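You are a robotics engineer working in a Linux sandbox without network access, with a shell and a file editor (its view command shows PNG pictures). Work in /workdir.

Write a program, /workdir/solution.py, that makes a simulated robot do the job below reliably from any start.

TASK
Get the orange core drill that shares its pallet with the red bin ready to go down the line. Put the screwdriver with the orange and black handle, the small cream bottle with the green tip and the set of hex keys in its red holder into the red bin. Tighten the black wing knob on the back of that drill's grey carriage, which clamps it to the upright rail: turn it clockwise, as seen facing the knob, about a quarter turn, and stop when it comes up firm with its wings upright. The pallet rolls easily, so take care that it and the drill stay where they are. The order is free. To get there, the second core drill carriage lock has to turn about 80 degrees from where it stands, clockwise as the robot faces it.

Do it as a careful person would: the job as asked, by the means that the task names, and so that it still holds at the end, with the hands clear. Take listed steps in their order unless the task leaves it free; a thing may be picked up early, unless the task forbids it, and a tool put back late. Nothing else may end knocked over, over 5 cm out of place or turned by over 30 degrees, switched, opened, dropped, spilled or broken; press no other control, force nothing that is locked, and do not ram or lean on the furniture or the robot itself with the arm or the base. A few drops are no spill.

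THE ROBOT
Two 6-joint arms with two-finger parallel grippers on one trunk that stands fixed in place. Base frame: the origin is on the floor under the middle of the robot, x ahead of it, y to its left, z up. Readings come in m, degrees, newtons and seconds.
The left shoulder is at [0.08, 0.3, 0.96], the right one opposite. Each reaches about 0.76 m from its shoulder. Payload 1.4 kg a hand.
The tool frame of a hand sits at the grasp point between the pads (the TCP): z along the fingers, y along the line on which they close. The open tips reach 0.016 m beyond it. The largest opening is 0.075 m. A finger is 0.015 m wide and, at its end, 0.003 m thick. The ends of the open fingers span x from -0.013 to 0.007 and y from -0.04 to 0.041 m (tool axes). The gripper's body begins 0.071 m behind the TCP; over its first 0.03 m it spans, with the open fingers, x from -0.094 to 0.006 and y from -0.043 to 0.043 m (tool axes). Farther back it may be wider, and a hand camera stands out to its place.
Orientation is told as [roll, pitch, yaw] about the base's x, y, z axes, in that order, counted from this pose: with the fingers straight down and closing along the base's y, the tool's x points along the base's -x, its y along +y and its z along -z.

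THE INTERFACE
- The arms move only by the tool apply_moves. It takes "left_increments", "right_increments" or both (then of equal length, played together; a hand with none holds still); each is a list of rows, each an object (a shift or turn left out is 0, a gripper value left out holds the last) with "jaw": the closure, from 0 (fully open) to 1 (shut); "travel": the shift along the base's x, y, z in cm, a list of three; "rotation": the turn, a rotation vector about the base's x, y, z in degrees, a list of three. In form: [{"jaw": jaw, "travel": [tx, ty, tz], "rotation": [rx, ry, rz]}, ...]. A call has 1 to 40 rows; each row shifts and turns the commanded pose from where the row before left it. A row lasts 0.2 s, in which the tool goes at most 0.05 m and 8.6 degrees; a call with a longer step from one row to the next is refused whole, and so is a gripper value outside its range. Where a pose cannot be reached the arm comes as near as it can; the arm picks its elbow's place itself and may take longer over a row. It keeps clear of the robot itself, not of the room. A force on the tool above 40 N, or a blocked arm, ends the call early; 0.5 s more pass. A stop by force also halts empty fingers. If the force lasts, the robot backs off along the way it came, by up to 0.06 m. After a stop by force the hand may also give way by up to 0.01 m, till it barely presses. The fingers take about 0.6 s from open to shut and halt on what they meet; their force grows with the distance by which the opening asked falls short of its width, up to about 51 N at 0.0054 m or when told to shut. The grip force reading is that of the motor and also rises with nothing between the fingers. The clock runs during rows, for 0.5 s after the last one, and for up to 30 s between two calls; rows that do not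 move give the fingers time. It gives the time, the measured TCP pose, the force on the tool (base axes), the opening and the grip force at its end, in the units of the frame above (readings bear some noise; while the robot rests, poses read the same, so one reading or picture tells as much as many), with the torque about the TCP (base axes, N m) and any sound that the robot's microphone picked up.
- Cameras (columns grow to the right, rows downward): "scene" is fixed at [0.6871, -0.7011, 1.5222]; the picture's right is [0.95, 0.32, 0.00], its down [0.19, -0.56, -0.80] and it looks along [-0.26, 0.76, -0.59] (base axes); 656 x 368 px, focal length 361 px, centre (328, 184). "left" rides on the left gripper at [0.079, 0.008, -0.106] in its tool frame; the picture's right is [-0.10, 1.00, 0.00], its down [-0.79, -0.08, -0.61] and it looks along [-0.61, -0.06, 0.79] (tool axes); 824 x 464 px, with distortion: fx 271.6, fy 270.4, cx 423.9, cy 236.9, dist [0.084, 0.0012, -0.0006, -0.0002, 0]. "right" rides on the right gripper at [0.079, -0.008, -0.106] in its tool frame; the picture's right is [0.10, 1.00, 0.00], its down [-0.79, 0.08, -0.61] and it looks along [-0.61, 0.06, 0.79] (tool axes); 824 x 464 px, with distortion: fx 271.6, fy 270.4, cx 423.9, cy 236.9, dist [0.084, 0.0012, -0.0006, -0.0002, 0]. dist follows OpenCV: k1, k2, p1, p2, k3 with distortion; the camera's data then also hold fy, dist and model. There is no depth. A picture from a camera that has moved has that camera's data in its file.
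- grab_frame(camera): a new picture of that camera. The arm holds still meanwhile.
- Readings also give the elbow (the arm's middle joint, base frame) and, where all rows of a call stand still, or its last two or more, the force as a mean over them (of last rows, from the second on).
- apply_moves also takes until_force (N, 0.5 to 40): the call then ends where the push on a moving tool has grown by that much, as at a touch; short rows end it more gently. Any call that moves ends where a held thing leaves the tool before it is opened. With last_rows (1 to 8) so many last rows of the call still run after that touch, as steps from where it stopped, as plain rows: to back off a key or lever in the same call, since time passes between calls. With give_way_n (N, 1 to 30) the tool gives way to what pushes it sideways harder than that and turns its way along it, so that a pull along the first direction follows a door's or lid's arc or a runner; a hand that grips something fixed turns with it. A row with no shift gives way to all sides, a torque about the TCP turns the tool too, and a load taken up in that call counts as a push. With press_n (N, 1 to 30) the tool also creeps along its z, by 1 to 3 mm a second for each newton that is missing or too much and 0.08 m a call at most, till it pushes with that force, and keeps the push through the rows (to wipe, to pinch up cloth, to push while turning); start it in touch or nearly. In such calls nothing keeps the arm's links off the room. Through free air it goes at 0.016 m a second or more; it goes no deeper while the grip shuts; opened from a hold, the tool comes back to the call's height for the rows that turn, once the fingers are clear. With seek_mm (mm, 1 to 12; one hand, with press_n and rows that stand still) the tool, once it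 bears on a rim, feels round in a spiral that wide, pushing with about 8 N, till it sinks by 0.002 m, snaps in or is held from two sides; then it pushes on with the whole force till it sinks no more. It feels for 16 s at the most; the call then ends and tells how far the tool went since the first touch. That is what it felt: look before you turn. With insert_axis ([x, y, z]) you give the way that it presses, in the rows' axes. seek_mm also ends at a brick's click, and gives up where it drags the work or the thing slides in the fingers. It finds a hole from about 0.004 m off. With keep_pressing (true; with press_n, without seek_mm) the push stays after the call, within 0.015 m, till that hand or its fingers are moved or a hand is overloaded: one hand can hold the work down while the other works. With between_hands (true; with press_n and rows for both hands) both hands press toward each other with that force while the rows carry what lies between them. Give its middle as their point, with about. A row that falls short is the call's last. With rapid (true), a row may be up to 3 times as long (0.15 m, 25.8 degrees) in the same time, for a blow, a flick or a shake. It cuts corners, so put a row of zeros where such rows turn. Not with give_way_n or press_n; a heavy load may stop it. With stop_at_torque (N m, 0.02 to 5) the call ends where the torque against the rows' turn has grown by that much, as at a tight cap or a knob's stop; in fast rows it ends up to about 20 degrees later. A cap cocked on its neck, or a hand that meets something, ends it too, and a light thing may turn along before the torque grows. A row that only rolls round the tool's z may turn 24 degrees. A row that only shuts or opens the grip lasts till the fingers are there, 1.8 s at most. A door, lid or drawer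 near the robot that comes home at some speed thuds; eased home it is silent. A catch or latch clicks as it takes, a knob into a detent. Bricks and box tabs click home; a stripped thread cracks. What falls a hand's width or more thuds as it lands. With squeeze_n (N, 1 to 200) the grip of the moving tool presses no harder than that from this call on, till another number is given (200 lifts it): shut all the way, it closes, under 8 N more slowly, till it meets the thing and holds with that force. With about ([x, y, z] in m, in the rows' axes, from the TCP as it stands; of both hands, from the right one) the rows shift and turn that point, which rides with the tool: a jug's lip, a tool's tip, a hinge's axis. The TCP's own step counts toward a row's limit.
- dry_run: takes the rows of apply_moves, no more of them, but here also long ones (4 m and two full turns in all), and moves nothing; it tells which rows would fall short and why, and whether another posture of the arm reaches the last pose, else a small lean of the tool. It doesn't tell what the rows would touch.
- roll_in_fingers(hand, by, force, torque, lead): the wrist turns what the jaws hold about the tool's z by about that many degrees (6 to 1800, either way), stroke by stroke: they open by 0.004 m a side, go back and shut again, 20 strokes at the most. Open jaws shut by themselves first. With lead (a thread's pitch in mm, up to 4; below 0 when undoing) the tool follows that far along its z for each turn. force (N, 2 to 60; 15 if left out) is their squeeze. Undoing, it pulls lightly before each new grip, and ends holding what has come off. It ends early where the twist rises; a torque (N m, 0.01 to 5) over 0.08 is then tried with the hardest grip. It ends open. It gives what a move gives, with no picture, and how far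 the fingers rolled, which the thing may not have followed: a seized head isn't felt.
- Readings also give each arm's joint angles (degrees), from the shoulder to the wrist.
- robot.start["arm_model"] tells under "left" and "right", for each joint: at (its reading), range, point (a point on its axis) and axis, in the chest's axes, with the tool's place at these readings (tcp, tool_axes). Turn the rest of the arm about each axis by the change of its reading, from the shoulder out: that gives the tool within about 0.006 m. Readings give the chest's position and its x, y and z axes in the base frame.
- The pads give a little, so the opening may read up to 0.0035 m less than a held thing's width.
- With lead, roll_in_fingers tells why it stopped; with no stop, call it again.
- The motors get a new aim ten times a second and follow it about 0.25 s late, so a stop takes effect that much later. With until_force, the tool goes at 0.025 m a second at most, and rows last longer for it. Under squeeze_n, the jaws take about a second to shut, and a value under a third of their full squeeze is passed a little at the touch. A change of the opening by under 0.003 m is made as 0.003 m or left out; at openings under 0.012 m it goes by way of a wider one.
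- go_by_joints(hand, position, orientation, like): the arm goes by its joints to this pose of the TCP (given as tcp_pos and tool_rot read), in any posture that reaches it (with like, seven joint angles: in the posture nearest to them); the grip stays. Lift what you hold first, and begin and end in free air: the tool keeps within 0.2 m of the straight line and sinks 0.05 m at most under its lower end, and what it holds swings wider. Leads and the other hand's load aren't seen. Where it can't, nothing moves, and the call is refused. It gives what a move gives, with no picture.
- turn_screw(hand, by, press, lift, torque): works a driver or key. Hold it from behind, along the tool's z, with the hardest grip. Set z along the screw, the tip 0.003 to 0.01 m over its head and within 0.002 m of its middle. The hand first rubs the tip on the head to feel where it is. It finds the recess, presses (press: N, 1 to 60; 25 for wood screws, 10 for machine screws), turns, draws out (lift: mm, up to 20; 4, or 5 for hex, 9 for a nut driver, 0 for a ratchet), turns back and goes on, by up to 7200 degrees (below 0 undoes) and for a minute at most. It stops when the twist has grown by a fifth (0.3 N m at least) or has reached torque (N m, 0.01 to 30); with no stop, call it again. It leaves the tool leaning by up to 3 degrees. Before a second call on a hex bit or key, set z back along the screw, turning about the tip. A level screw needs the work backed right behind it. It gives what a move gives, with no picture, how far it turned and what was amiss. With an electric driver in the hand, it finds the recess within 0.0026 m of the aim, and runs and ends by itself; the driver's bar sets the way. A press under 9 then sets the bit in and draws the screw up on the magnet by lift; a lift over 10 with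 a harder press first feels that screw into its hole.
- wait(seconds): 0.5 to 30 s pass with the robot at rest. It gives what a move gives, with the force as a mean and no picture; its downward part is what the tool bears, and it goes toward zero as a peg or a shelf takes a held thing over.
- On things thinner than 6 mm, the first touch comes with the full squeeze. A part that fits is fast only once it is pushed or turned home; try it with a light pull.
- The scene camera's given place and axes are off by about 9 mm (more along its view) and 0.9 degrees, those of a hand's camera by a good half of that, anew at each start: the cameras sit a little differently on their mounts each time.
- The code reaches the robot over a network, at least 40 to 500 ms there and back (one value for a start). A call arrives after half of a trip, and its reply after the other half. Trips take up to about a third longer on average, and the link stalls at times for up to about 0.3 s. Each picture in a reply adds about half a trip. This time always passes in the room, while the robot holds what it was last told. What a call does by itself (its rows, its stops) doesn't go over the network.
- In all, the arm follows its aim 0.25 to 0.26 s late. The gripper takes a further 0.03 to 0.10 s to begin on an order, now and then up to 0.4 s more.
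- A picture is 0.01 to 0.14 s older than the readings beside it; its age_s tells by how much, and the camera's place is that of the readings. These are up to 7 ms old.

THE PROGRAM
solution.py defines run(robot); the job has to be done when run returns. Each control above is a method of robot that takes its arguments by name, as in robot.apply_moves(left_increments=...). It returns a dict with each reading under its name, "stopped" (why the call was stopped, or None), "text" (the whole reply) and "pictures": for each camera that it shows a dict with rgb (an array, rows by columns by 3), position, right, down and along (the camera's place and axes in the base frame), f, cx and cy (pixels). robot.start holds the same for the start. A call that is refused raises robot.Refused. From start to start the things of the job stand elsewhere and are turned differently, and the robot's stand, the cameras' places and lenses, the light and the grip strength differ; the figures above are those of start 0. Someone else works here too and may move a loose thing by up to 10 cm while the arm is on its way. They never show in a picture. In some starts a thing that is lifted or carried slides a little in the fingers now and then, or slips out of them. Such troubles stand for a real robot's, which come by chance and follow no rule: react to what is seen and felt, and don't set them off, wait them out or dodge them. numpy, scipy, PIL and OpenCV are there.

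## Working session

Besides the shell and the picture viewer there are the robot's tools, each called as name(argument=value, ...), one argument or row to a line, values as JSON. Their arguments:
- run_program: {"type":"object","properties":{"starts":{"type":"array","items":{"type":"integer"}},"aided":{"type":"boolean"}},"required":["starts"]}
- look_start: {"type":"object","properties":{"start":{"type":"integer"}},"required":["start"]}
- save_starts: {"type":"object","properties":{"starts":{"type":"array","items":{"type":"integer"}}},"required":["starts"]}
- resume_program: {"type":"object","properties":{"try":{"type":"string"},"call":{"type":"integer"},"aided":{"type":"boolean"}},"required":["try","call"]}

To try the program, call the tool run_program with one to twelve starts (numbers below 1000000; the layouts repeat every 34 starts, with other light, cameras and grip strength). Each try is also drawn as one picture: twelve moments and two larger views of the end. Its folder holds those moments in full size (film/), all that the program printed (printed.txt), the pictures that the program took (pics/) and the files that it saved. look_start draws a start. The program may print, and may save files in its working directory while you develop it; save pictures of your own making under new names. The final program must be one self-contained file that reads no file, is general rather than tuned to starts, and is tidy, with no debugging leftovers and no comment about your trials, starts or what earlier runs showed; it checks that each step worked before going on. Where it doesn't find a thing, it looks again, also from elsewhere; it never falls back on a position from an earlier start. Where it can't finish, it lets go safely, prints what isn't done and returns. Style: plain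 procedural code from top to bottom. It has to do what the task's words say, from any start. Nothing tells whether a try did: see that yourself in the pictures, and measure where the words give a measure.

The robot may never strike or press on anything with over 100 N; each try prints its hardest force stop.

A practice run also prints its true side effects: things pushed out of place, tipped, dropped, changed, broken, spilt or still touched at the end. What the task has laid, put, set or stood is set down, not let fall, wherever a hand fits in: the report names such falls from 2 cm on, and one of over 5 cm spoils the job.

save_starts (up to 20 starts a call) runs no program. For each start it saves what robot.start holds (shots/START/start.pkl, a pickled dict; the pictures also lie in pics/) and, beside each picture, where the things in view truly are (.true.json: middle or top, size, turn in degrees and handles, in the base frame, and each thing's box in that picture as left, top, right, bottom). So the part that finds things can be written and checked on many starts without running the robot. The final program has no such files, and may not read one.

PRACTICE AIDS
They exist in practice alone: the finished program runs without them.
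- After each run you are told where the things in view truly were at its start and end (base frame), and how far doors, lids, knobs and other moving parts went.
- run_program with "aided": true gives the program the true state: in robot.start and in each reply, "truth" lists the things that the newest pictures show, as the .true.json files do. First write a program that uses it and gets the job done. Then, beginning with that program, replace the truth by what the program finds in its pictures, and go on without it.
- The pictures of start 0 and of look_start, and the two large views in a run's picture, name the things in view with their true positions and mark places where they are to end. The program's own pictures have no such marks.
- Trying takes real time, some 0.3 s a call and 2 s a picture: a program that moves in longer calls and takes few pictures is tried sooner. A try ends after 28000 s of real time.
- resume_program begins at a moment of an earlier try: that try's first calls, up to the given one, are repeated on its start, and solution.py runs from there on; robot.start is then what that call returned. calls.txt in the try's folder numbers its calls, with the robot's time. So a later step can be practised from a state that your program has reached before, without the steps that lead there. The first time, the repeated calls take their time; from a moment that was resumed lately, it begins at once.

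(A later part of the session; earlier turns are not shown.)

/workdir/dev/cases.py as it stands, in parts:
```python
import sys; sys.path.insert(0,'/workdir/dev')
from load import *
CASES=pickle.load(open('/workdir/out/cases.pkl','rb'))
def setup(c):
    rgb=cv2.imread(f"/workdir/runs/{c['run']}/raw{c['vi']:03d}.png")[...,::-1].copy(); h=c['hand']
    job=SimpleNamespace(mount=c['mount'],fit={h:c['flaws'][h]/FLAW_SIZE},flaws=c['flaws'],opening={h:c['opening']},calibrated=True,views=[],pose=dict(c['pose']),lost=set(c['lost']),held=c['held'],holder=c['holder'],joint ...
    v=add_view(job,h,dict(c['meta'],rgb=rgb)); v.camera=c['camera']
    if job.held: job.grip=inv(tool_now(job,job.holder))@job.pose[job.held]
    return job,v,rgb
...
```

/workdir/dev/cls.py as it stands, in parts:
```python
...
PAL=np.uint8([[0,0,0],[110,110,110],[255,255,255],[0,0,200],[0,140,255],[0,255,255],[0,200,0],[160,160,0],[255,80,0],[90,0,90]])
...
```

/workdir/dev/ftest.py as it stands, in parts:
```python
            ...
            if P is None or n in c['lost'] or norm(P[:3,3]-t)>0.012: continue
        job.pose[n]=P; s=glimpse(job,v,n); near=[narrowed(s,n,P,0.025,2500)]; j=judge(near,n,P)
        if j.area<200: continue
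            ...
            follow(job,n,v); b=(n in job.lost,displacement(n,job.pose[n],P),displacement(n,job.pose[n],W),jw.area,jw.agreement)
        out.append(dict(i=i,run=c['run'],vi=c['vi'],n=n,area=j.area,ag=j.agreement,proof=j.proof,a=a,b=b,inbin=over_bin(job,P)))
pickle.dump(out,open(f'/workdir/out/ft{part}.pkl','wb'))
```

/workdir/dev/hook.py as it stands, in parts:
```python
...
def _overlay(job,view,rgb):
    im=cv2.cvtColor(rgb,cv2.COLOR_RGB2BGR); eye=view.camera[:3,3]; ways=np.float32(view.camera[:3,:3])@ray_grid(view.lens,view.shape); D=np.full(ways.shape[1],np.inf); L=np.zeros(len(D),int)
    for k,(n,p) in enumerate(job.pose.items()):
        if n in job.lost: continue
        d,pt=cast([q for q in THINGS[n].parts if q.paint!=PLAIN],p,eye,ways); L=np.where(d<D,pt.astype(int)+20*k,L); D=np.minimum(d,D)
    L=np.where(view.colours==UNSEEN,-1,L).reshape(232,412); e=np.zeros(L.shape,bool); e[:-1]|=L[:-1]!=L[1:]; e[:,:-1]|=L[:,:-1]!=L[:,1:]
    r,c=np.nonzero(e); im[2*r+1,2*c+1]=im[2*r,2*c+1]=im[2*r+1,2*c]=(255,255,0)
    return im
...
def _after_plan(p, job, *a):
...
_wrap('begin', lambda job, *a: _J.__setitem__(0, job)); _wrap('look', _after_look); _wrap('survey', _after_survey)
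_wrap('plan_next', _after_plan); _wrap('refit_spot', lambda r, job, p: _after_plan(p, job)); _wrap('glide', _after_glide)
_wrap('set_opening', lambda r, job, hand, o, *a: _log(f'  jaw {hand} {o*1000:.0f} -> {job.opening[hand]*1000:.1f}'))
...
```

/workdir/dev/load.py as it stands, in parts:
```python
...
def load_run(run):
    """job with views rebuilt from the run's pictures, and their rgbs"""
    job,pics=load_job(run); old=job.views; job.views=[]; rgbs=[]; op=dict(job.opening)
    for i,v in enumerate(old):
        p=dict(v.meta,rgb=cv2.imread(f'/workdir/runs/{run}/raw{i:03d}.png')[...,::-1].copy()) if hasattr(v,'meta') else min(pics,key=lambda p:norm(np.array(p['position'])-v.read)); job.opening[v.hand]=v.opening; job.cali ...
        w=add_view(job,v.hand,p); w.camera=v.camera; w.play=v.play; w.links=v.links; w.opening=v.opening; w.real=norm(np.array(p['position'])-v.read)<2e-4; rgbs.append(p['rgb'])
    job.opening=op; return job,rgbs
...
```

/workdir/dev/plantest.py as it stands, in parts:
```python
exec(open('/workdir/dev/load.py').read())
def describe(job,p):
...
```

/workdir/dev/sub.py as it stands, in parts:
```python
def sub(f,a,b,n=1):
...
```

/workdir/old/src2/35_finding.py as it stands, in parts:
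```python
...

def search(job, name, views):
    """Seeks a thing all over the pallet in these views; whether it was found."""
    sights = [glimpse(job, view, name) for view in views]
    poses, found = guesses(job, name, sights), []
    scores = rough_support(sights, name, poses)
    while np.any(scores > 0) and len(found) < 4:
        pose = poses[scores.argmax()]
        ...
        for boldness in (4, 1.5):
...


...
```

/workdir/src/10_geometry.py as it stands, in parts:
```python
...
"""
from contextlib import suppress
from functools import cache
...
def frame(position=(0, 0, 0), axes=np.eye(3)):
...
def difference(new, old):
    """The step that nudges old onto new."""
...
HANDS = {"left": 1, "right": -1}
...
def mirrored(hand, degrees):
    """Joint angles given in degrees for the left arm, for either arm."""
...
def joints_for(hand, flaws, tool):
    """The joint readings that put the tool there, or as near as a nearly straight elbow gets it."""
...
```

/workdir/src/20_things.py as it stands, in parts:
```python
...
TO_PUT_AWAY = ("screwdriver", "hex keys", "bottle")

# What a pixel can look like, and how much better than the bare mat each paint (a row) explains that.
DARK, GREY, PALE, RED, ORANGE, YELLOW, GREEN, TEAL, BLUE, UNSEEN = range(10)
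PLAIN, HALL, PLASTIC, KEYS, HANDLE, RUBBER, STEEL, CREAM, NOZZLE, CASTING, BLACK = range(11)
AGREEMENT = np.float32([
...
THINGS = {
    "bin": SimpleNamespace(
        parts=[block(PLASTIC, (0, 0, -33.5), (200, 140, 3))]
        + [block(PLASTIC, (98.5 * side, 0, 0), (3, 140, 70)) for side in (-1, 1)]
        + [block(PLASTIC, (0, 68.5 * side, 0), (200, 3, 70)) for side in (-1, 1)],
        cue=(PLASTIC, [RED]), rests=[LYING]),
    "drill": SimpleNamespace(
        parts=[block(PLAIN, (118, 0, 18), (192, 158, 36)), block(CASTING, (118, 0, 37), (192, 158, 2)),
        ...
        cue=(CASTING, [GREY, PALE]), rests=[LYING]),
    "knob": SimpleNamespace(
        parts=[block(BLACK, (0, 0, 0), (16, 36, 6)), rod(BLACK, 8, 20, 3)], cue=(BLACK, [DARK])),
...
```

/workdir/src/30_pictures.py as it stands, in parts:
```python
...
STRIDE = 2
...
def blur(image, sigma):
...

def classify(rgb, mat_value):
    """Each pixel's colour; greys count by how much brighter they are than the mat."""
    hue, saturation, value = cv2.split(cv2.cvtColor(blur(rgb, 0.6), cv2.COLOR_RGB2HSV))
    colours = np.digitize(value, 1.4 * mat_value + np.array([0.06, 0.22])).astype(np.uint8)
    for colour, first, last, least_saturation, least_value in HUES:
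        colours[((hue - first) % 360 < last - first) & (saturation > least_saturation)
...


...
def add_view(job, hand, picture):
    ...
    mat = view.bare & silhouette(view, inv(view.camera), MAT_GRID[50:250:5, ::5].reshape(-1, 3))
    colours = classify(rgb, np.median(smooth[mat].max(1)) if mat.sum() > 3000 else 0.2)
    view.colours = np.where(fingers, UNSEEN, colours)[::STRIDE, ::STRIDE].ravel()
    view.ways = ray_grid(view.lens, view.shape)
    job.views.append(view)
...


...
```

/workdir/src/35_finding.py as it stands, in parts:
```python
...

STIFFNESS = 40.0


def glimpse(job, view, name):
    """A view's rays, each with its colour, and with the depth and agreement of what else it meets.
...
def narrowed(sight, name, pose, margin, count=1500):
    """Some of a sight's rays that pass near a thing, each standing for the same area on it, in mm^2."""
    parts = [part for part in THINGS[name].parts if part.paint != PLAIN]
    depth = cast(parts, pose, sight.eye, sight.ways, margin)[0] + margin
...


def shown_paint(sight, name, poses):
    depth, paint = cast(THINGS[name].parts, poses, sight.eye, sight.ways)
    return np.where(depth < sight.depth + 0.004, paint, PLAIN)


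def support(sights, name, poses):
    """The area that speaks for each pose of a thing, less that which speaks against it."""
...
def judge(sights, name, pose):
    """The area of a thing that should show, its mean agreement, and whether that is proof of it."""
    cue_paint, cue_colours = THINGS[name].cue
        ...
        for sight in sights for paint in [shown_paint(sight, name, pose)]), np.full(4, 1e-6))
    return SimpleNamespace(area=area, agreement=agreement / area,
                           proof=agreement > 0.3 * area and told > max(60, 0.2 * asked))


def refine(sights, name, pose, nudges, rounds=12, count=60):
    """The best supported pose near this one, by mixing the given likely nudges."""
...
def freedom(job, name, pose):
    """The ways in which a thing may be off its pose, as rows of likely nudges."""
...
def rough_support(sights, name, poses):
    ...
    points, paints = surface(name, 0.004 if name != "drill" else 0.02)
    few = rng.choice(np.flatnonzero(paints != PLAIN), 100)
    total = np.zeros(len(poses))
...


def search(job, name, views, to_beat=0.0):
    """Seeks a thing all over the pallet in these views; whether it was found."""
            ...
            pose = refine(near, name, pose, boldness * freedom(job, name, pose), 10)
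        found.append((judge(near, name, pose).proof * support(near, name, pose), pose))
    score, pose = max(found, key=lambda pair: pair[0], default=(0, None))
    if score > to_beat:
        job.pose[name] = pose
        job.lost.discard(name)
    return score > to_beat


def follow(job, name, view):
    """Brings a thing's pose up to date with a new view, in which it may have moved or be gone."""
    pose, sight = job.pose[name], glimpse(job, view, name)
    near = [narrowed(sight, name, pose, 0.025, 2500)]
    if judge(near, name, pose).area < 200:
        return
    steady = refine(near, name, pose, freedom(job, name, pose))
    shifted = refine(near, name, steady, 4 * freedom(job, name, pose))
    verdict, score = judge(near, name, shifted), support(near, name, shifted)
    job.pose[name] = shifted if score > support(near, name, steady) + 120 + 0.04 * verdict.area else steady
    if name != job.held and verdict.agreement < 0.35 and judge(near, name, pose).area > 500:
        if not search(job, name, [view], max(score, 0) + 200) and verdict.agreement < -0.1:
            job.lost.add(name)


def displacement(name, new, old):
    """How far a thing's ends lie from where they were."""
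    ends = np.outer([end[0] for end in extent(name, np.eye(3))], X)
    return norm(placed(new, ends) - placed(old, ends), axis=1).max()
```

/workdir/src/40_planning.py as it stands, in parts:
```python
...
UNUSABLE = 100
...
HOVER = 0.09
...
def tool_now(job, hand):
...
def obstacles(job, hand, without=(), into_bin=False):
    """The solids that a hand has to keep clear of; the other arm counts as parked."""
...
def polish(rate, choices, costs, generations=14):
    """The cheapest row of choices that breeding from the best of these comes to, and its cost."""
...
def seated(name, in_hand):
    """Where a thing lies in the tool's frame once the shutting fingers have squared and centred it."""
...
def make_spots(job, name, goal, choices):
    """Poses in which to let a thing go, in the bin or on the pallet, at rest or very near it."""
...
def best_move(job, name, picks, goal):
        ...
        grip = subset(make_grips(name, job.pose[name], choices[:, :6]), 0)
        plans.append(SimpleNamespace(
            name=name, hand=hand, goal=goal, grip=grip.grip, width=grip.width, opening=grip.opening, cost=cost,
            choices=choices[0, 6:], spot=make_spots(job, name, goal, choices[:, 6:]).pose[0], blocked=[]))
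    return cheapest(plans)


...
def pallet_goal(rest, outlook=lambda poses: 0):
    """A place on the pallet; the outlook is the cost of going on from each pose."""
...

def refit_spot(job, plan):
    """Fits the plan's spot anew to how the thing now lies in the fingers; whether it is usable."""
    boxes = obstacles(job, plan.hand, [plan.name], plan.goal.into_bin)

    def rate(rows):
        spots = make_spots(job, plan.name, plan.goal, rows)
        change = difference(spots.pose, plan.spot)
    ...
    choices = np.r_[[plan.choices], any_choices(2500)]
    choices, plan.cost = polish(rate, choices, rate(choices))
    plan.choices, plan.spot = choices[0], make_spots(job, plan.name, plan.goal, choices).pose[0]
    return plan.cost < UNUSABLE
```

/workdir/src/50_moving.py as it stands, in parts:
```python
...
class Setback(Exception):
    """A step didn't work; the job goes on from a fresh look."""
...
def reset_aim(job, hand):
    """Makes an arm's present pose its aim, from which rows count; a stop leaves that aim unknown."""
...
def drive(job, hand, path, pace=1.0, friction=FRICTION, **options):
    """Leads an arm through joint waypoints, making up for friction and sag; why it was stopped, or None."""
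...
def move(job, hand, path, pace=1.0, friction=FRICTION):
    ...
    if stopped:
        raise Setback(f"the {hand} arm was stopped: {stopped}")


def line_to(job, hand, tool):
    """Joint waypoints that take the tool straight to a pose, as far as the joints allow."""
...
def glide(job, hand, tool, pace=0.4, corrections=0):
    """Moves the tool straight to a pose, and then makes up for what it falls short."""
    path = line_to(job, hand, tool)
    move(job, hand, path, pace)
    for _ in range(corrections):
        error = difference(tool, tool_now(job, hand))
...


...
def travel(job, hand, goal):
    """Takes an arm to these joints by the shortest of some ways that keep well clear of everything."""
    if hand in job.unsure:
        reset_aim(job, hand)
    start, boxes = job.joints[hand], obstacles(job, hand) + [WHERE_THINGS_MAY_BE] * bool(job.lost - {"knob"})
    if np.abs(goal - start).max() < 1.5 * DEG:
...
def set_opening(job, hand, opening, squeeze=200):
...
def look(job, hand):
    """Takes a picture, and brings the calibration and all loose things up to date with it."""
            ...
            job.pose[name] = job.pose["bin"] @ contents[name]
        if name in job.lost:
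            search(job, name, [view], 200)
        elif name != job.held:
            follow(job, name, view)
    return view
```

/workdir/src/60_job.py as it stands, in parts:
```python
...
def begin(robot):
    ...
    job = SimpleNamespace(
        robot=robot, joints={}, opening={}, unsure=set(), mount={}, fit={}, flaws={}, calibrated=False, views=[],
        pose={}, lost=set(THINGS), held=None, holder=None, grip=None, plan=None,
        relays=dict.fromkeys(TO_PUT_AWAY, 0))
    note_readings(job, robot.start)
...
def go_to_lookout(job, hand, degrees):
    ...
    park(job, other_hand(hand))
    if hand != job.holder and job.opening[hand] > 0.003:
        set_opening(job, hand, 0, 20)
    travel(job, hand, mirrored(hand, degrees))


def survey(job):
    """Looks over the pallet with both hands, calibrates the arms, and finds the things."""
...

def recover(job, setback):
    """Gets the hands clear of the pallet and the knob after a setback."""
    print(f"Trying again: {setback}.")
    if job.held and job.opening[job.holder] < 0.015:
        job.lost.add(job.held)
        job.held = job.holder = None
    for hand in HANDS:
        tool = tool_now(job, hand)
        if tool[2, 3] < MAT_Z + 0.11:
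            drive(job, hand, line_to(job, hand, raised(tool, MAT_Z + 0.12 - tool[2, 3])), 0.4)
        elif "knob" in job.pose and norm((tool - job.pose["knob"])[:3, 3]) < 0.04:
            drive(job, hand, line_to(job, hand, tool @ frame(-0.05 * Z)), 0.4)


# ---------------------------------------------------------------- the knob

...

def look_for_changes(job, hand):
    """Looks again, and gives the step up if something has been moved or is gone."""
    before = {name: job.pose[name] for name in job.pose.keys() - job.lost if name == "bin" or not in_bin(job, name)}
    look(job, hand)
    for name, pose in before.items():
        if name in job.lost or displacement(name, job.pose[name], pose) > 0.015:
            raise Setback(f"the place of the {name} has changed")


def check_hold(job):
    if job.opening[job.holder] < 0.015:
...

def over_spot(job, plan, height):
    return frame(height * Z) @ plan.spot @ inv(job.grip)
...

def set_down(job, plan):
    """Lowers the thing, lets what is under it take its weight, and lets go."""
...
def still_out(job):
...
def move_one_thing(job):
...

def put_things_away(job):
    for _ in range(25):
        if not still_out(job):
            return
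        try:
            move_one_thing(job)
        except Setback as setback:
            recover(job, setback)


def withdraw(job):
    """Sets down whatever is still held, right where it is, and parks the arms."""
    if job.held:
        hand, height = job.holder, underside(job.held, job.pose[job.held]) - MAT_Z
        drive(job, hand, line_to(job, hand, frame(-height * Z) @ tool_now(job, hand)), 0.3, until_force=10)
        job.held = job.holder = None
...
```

```bash
cd /workdir; cp -r src old/src5; sed -i 's/\bHALL\b/CLUTTER/g' src/*.py; python - <<'E'
import sys; sys.path.insert(0,'/workdir/dev')
from sub import sub
# --- paints
s=open('/workdir/src/20_things.py').read(); a=s.index('    "drill": SimpleNamespace('); b=s.index('    "knob": SimpleNamespace(')
sub('20',s[a:b],s[a:b].replace('PLAIN','CLUTTER'))
sub('20','''# What a pixel can look like, and how much better than the bare mat each paint (a row) explains that.
''','''# What a pixel can look like, and how much better than the bare mat each paint (a row) explains that.
# The first two paints only hide what is behind them, and tell nothing about where a thing is.
''')
sub('35','part.paint != PLAIN]','part.paint > CLUTTER]')
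sub('35','np.where(depth < sight.depth + 0.004, paint, PLAIN)','np.where((depth < sight.depth + 0.004) & (paint > CLUTTER), paint, PLAIN)')
sub('35','np.flatnonzero(paints != PLAIN)','np.flatnonzero(paints > CLUTTER)')
# --- colours
sub('30','''def classify(rgb, mat_value):
    """Each pixel's colour; greys count by how much brighter they are than the mat."""
    hue, saturation, value = cv2.split(cv2.cvtColor(blur(rgb, 0.6), cv2.COLOR_RGB2HSV))
    colours = np.digitize(value, 1.4 * mat_value + np.array([0.06, 0.22])).astype(np.uint8)
''','''def classify(rgb, mat_colour):
    """Each pixel's colour; greys count by how much brighter or more creamy they are than the mat."""
    hue, saturation, value = cv2.split(cv2.cvtColor(blur(rgb, 0.6), cv2.COLOR_RGB2HSV))
    red, green, blue = cv2.split(blur(rgb, 1.5) * mat_colour.mean() / mat_colour)
    colours = np.digitize(value, 1.4 * mat_colour.max() + np.array([0.06, 0.22])).astype(np.uint8)
    colours[np.minimum(red, green) - blue > 0.035 * (value + 0.15)] = PALE
''')
sub('30','''    colours = classify(rgb, np.median(smooth[mat].max(1)) if mat.sum() > 3000 else 0.2)
    view.colours = np.where(fingers, UNSEEN, colours)[::STRIDE, ::STRIDE].ravel()
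''','''    if mat.sum() > 3000:
        job.mat_colour[hand] = np.median(smooth[mat], axis=0) + 0.001
    view.colours = np.where(fingers, UNSEEN, classify(rgb, job.mat_colour[hand]))[::STRIDE, ::STRIDE].ravel()
''')
# --- following
sub('35','''    """The area of a thing that should show, its mean agreement, and whether that is proof of it."""''','''    """The area of a thing that should show, its mean agreement, and whether its telling colour is there."""''')
sub('35','''    return SimpleNamespace(area=area, agreement=agreement / area,
                           proof=agreement > 0.3 * area and told > max(60, 0.2 * asked))
''','''    return SimpleNamespace(area=area, agreement=agreement / area, telling=told > max(60, 0.2 * asked))
''')
sub('35','def search(job, name, views, to_beat=0.0):','def search(job, name, views):')
sub('35','''        found.append((judge(near, name, pose).proof * support(near, name, pose), pose))
    score, pose = max(found, key=lambda pair: pair[0], default=(0, None))
    if score > to_beat:
        job.pose[name] = pose
        job.lost.discard(name)
    return score > to_beat
''','''        verdict = judge(near, name, pose)
        found.append((support(near, name, pose) * (verdict.telling and verdict.agreement > GOOD_AGREEMENT), pose))
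    score, pose = max(found, key=lambda pair: pair[0], default=(0, None))
    if score > 0:
        job.pose[name] = pose
        job.lost.discard(name)
    return score > 0
''')
sub('35','STIFFNESS = 40.0\n','STIFFNESS = 40.0\nGOOD_AGREEMENT = 0.3\n')
s=open('/workdir/src/35_finding.py').read(); a=s.index('def follow('); b=s.index('def displacement')
sub('35',s[a:b],'''def follow(job, name, view):
    """Brings a thing's pose up to date with a new view; if it has been moved or is gone, it is lost."""
    pose = job.pose[name]
    near = [narrowed(glimpse(job, view, name), name, pose, 0.025, 2500)]
    area = judge(near, name, pose).area
    if area < 200:
        return
    steady = refine(near, name, pose, freedom(job, name, pose))
    shifted = refine(near, name, steady, 4 * freedom(job, name, pose))
    best = shifted if support(near, name, shifted) > support(near, name, steady) + 120 + 0.04 * area else steady
    verdict = judge(near, name, best)
    fits = verdict.agreement > GOOD_AGREEMENT and verdict.area > area / 2
    doubtful = displacement(name, best, pose) > 0.015 or not (fits or verdict.telling)
    # A thing that is doubted time and again is just hard to see from here.
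    if doubtful and area > 500 and name != job.held and job.doubts[name] < 4:
        job.doubts[name] += 1
        job.lost.add(name)
    elif fits:
        job.pose[name] = best


''')
sub('50','''        if name in job.lost:
            search(job, name, [view], 200)
        elif name != job.held:
''','''        if name not in job.lost and name != job.held:
''')
sub('60','''        robot=robot, joints={}, opening={}, unsure=set(), mount={}, fit={}, flaws={}, calibrated=False, views=[],
        pose={}, lost=set(THINGS), held=None, holder=None, grip=None, plan=None,
        relays=dict.fromkeys(TO_PUT_AWAY, 0))''','''        robot=robot, joints={}, opening={}, unsure=set(), way_out={},
        mount={}, fit={}, flaws={}, calibrated=False, views=[], mat_colour=dict.fromkeys(HANDS, np.full(3, 0.2)),
        pose={}, lost=set(THINGS), doubts=Counter(), relays=Counter(), held=None, holder=None, grip=None, plan=None)''')
sub('10','from contextlib','from collections import Counter\nfrom contextlib')
# --- ways out
sub('50','''    path = line_to(job, hand, tool)
    move(job, hand, path, pace)
''','''    job.way_out.setdefault(hand, tool_now(job, hand)[:3, 3])
    path = line_to(job, hand, tool)
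    move(job, hand, path, pace)
''')
sub('50','''    if hand in job.unsure:
        reset_aim(job, hand)
''','''    job.way_out.pop(hand, None)
    if hand in job.unsure:
        reset_aim(job, hand)
''')
sub('50','''        raise Setback(f"the {hand} arm was stopped: {stopped}")''','''        raise Setback(f"the {hand} arm was stopped")''')
sub('60','''    if hand != job.holder and job.opening[hand] > 0.003:
        set_opening(job, hand, 0, 20)
    travel(job, hand, mirrored(hand, degrees))
''','''    travel(job, hand, mirrored(hand, degrees))
    if hand != job.holder and job.opening[hand] > 0.003:
        set_opening(job, hand, 0, 20)
''')
s=open('/workdir/src/60_job.py').read(); a=s.index('def recover('); b=s.index('# ---------------------------------------------------------------- the knob')
sub('60',s[a:b],'''def recover(job, setback):
    """Takes each hand back to where it last stood in free air."""
    print(f"Trying again: {setback}.")
    if job.held and job.opening[job.holder] < 0.015:
        job.lost.add(job.held)
        job.held = job.holder = None
    for hand, position in job.way_out.items():
        drive(job, hand, line_to(job, hand, frame(position, tool_now(job, hand)[:3, :3])), 0.4)
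    job.way_out.clear()


''')
s=open('/workdir/src/60_job.py').read(); a=s.index('def look_for_changes('); b=s.index('def check_hold')
sub('60',s[a:b],'''def look_for_changes(job, hand):
    """Looks again, and gives the step up if something has been moved or is gone."""
    known = {"bin", *still_out(job)} - job.lost
    look(job, hand)
    if known & job.lost:
        raise Setback(f"the place of the {min(known & job.lost)} has changed")


''')
s=open('/workdir/src/60_job.py').read(); a=s.index('def over_spot('); b=s.index('def set_down')
sub('60',s[a:b],'''def over_spot(plan, height):
    return frame(height * Z) @ plan.release


def carry(job, plan):
    """Brings the thing over its spot, which is fitted to what is seen from there."""
    hand = plan.hand
    for _ in range(5):
        travel(job, hand, joints_for(hand, job.flaws[hand], over_spot(plan, HOVER)))
        check_hold(job)
        look(job, hand)
        if "bin" in job.lost:
            raise Setback("the place of the bin has changed")
        if not (refit_spot(job, plan, plan.goal) or refit_spot(job, plan, pallet_goal(plan.goal.rest))):
            break
        step = difference(over_spot(plan, HOVER), tool_now(job, hand))
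        if norm(step[:3]) + 0.1 * norm(step[3:]) < 0.035:
            return
    raise Setback(f"no spot for the {plan.name} was found")


''')
s=open('/workdir/src/60_job.py').read(); open('/workdir/src/60_job.py','w').write(s.replace('over_spot(job, plan,','over_spot(plan,'))
s=open('/workdir/src/60_job.py').read(); a=s.index('def put_things_away('); b=s.index('def withdraw')
sub('60',s[a:b],'''def put_things_away(job):
    """Goes on until all is in the bin, or the same setback keeps coming up."""
    setbacks = Counter()
    for _ in range(50):
        if not still_out(job) or max(setbacks.values(), default=0) == 5:
            return
        try:
            move_one_thing(job)
            setbacks.clear()
        except Setback as setback:
            setbacks[str(setback)] += 1
            recover(job, setback)


''')
sub('40','''        plans.append(SimpleNamespace(
            name=name, hand=hand, goal=goal, grip=grip.grip, width=grip.width, opening=grip.opening, cost=cost,
            choices=choices[0, 6:], spot=make_spots(job, name, goal, choices[:, 6:]).pose[0], blocked=[]))
''','''        spot = make_spots(job, name, goal, choices[:, 6:]).pose[0]
        plans.append(SimpleNamespace(
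            name=name, hand=hand, goal=goal, grip=grip.grip, width=grip.width, opening=grip.opening, cost=cost,
            choices=choices[0, 6:], spot=spot, release=spot @ inv(seated(name, grip.grip)), blocked=[]))
''')
sub('40','''def refit_spot(job, plan):
    """Fits the plan's spot anew to how the thing now lies in the fingers; whether it is usable."""
    boxes = obstacles(job, plan.hand, [plan.name], plan.goal.into_bin)
''','''def refit_spot(job, plan, goal):
    """Fits the plan's spot anew to how the thing now lies in the fingers; whether there is a usable one."""
    boxes = obstacles(job, plan.hand, [plan.name], goal.into_bin)
''')
sub('40','spots = make_spots(job, plan.name, plan.goal, rows)','spots = make_spots(job, plan.name, goal, rows)')
sub('40','''    choices, plan.cost = polish(rate, choices, rate(choices))
    plan.choices, plan.spot = choices[0], make_spots(job, plan.name, plan.goal, choices).pose[0]
    return plan.cost < UNUSABLE
''','''    choices, plan.cost = polish(rate, choices, rate(choices))
    if plan.cost < UNUSABLE:
        plan.goal, plan.choices, plan.spot = goal, choices[0], make_spots(job, plan.name, goal, choices).pose[0]
        plan.release = plan.spot @ inv(job.grip)
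    return plan.cost < UNUSABLE
''')
sub('dev/hook.py',"lambda r, job, p: _after_plan(p, job)","lambda r, job, p, g: _after_plan(p, job)")
sub('dev/hook.py',"if q.paint!=PLAIN]","if q.paint>CLUTTER]")
sub('dev/load.py',"if q.paint!=PLAIN]","if q.paint>CLUTTER]")
sub('dev/load.py',"old=job.views; job.views=[];","old=job.views; job.views=[]; job.mat_colour=dict.fromkeys(HANDS,np.full(3,0.2)); job.doubts=Counter();")
sub('dev/cases.py',"joints=c['joints'])","joints=c['joints'],doubts=Counter(),mat_colour={h:c.get('mat',np.full(3,0.2))})")
sub('dev/ftest.py',"proof=j.proof","proof=j.telling")
sub('dev/ftest.py',"job.pose[n]=P; s=","job.doubts.clear(); job.pose[n]=P; s=")
E
cd dev; export OMP_NUM_THREADS=1; python - <<'E'
from cases import *
last={}
for c in CASES:
    k=(c['run'],c['hand'])
    if k in last: c['mat']=last[k]
    job,v,rgb=setup(c); last[k]=job.mat_colour[c['hand']]
pickle.dump(CASES,open('/workdir/out/cases.pkl','wb'))
from cls import PAL
ims=[]
for i in (306,311,342,338,370,26,150,171):
    job,v,rgb=setup(CASES[i]); ims.append(np.vstack([cv2.resize(rgb[...,::-1],(412,232)),PAL[v.colours].reshape(232,412,3)]))
cv2.imwrite('/workdir/out/a.png',np.vstack([np.hstack(ims[:4]),np.hstack(ims[4:])]))
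E
time (python ftest.py 0 & python ftest.py 1; wait); python ftsum.py
```

```text
bottle mat 202 agreement pct [0.14 0.28 0.61 0.82] moved pct [1.9 3.6 5.5] bad 2
      338 014_start20 29 area 1223 ag 0.97 lost True d 0
      339 014_start20 30 area 1679 ag 0.98 lost True d 0
   moved away: 162 refound 0 lost 159 elsewhere wrong 0 unnoticed 3 [(26, 3352, 0.46), (64, 1273, 0.79), (65, 654, 0.91)]
bottle bin 11 agreement pct [0.7  0.71 0.78 0.86] moved pct [1.4 2.  2.2] bad 0
hex keys mat 152 agreement pct [0.34 0.58 0.71 0.83] moved pct [0.6 1.3 1.7] bad 0
   moved away: 127 refound 0 lost 126 elsewhere wrong 0 unnoticed 1 [(90, 1443, -0.2)]
hex keys bin 51 agreement pct [0.68 0.69 0.77 0.86] moved pct [0.9 2.2 2.4] bad 0
screwdriver mat 95 agreement pct [0.51 0.6  0.69 0.83] moved pct [1.  2.  2.5] bad 0
   moved away: 81 refound 0 lost 80 elsewhere wrong 0 unnoticed 1 [(275, 1167, 0.04)]
screwdriver bin 83 agreement pct [0.51 0.55 0.73 0.85] moved pct [1.5 3.2 4.5] bad 0
real	3m10.857s
user	6m5.478s
sys	0m2.922s
```

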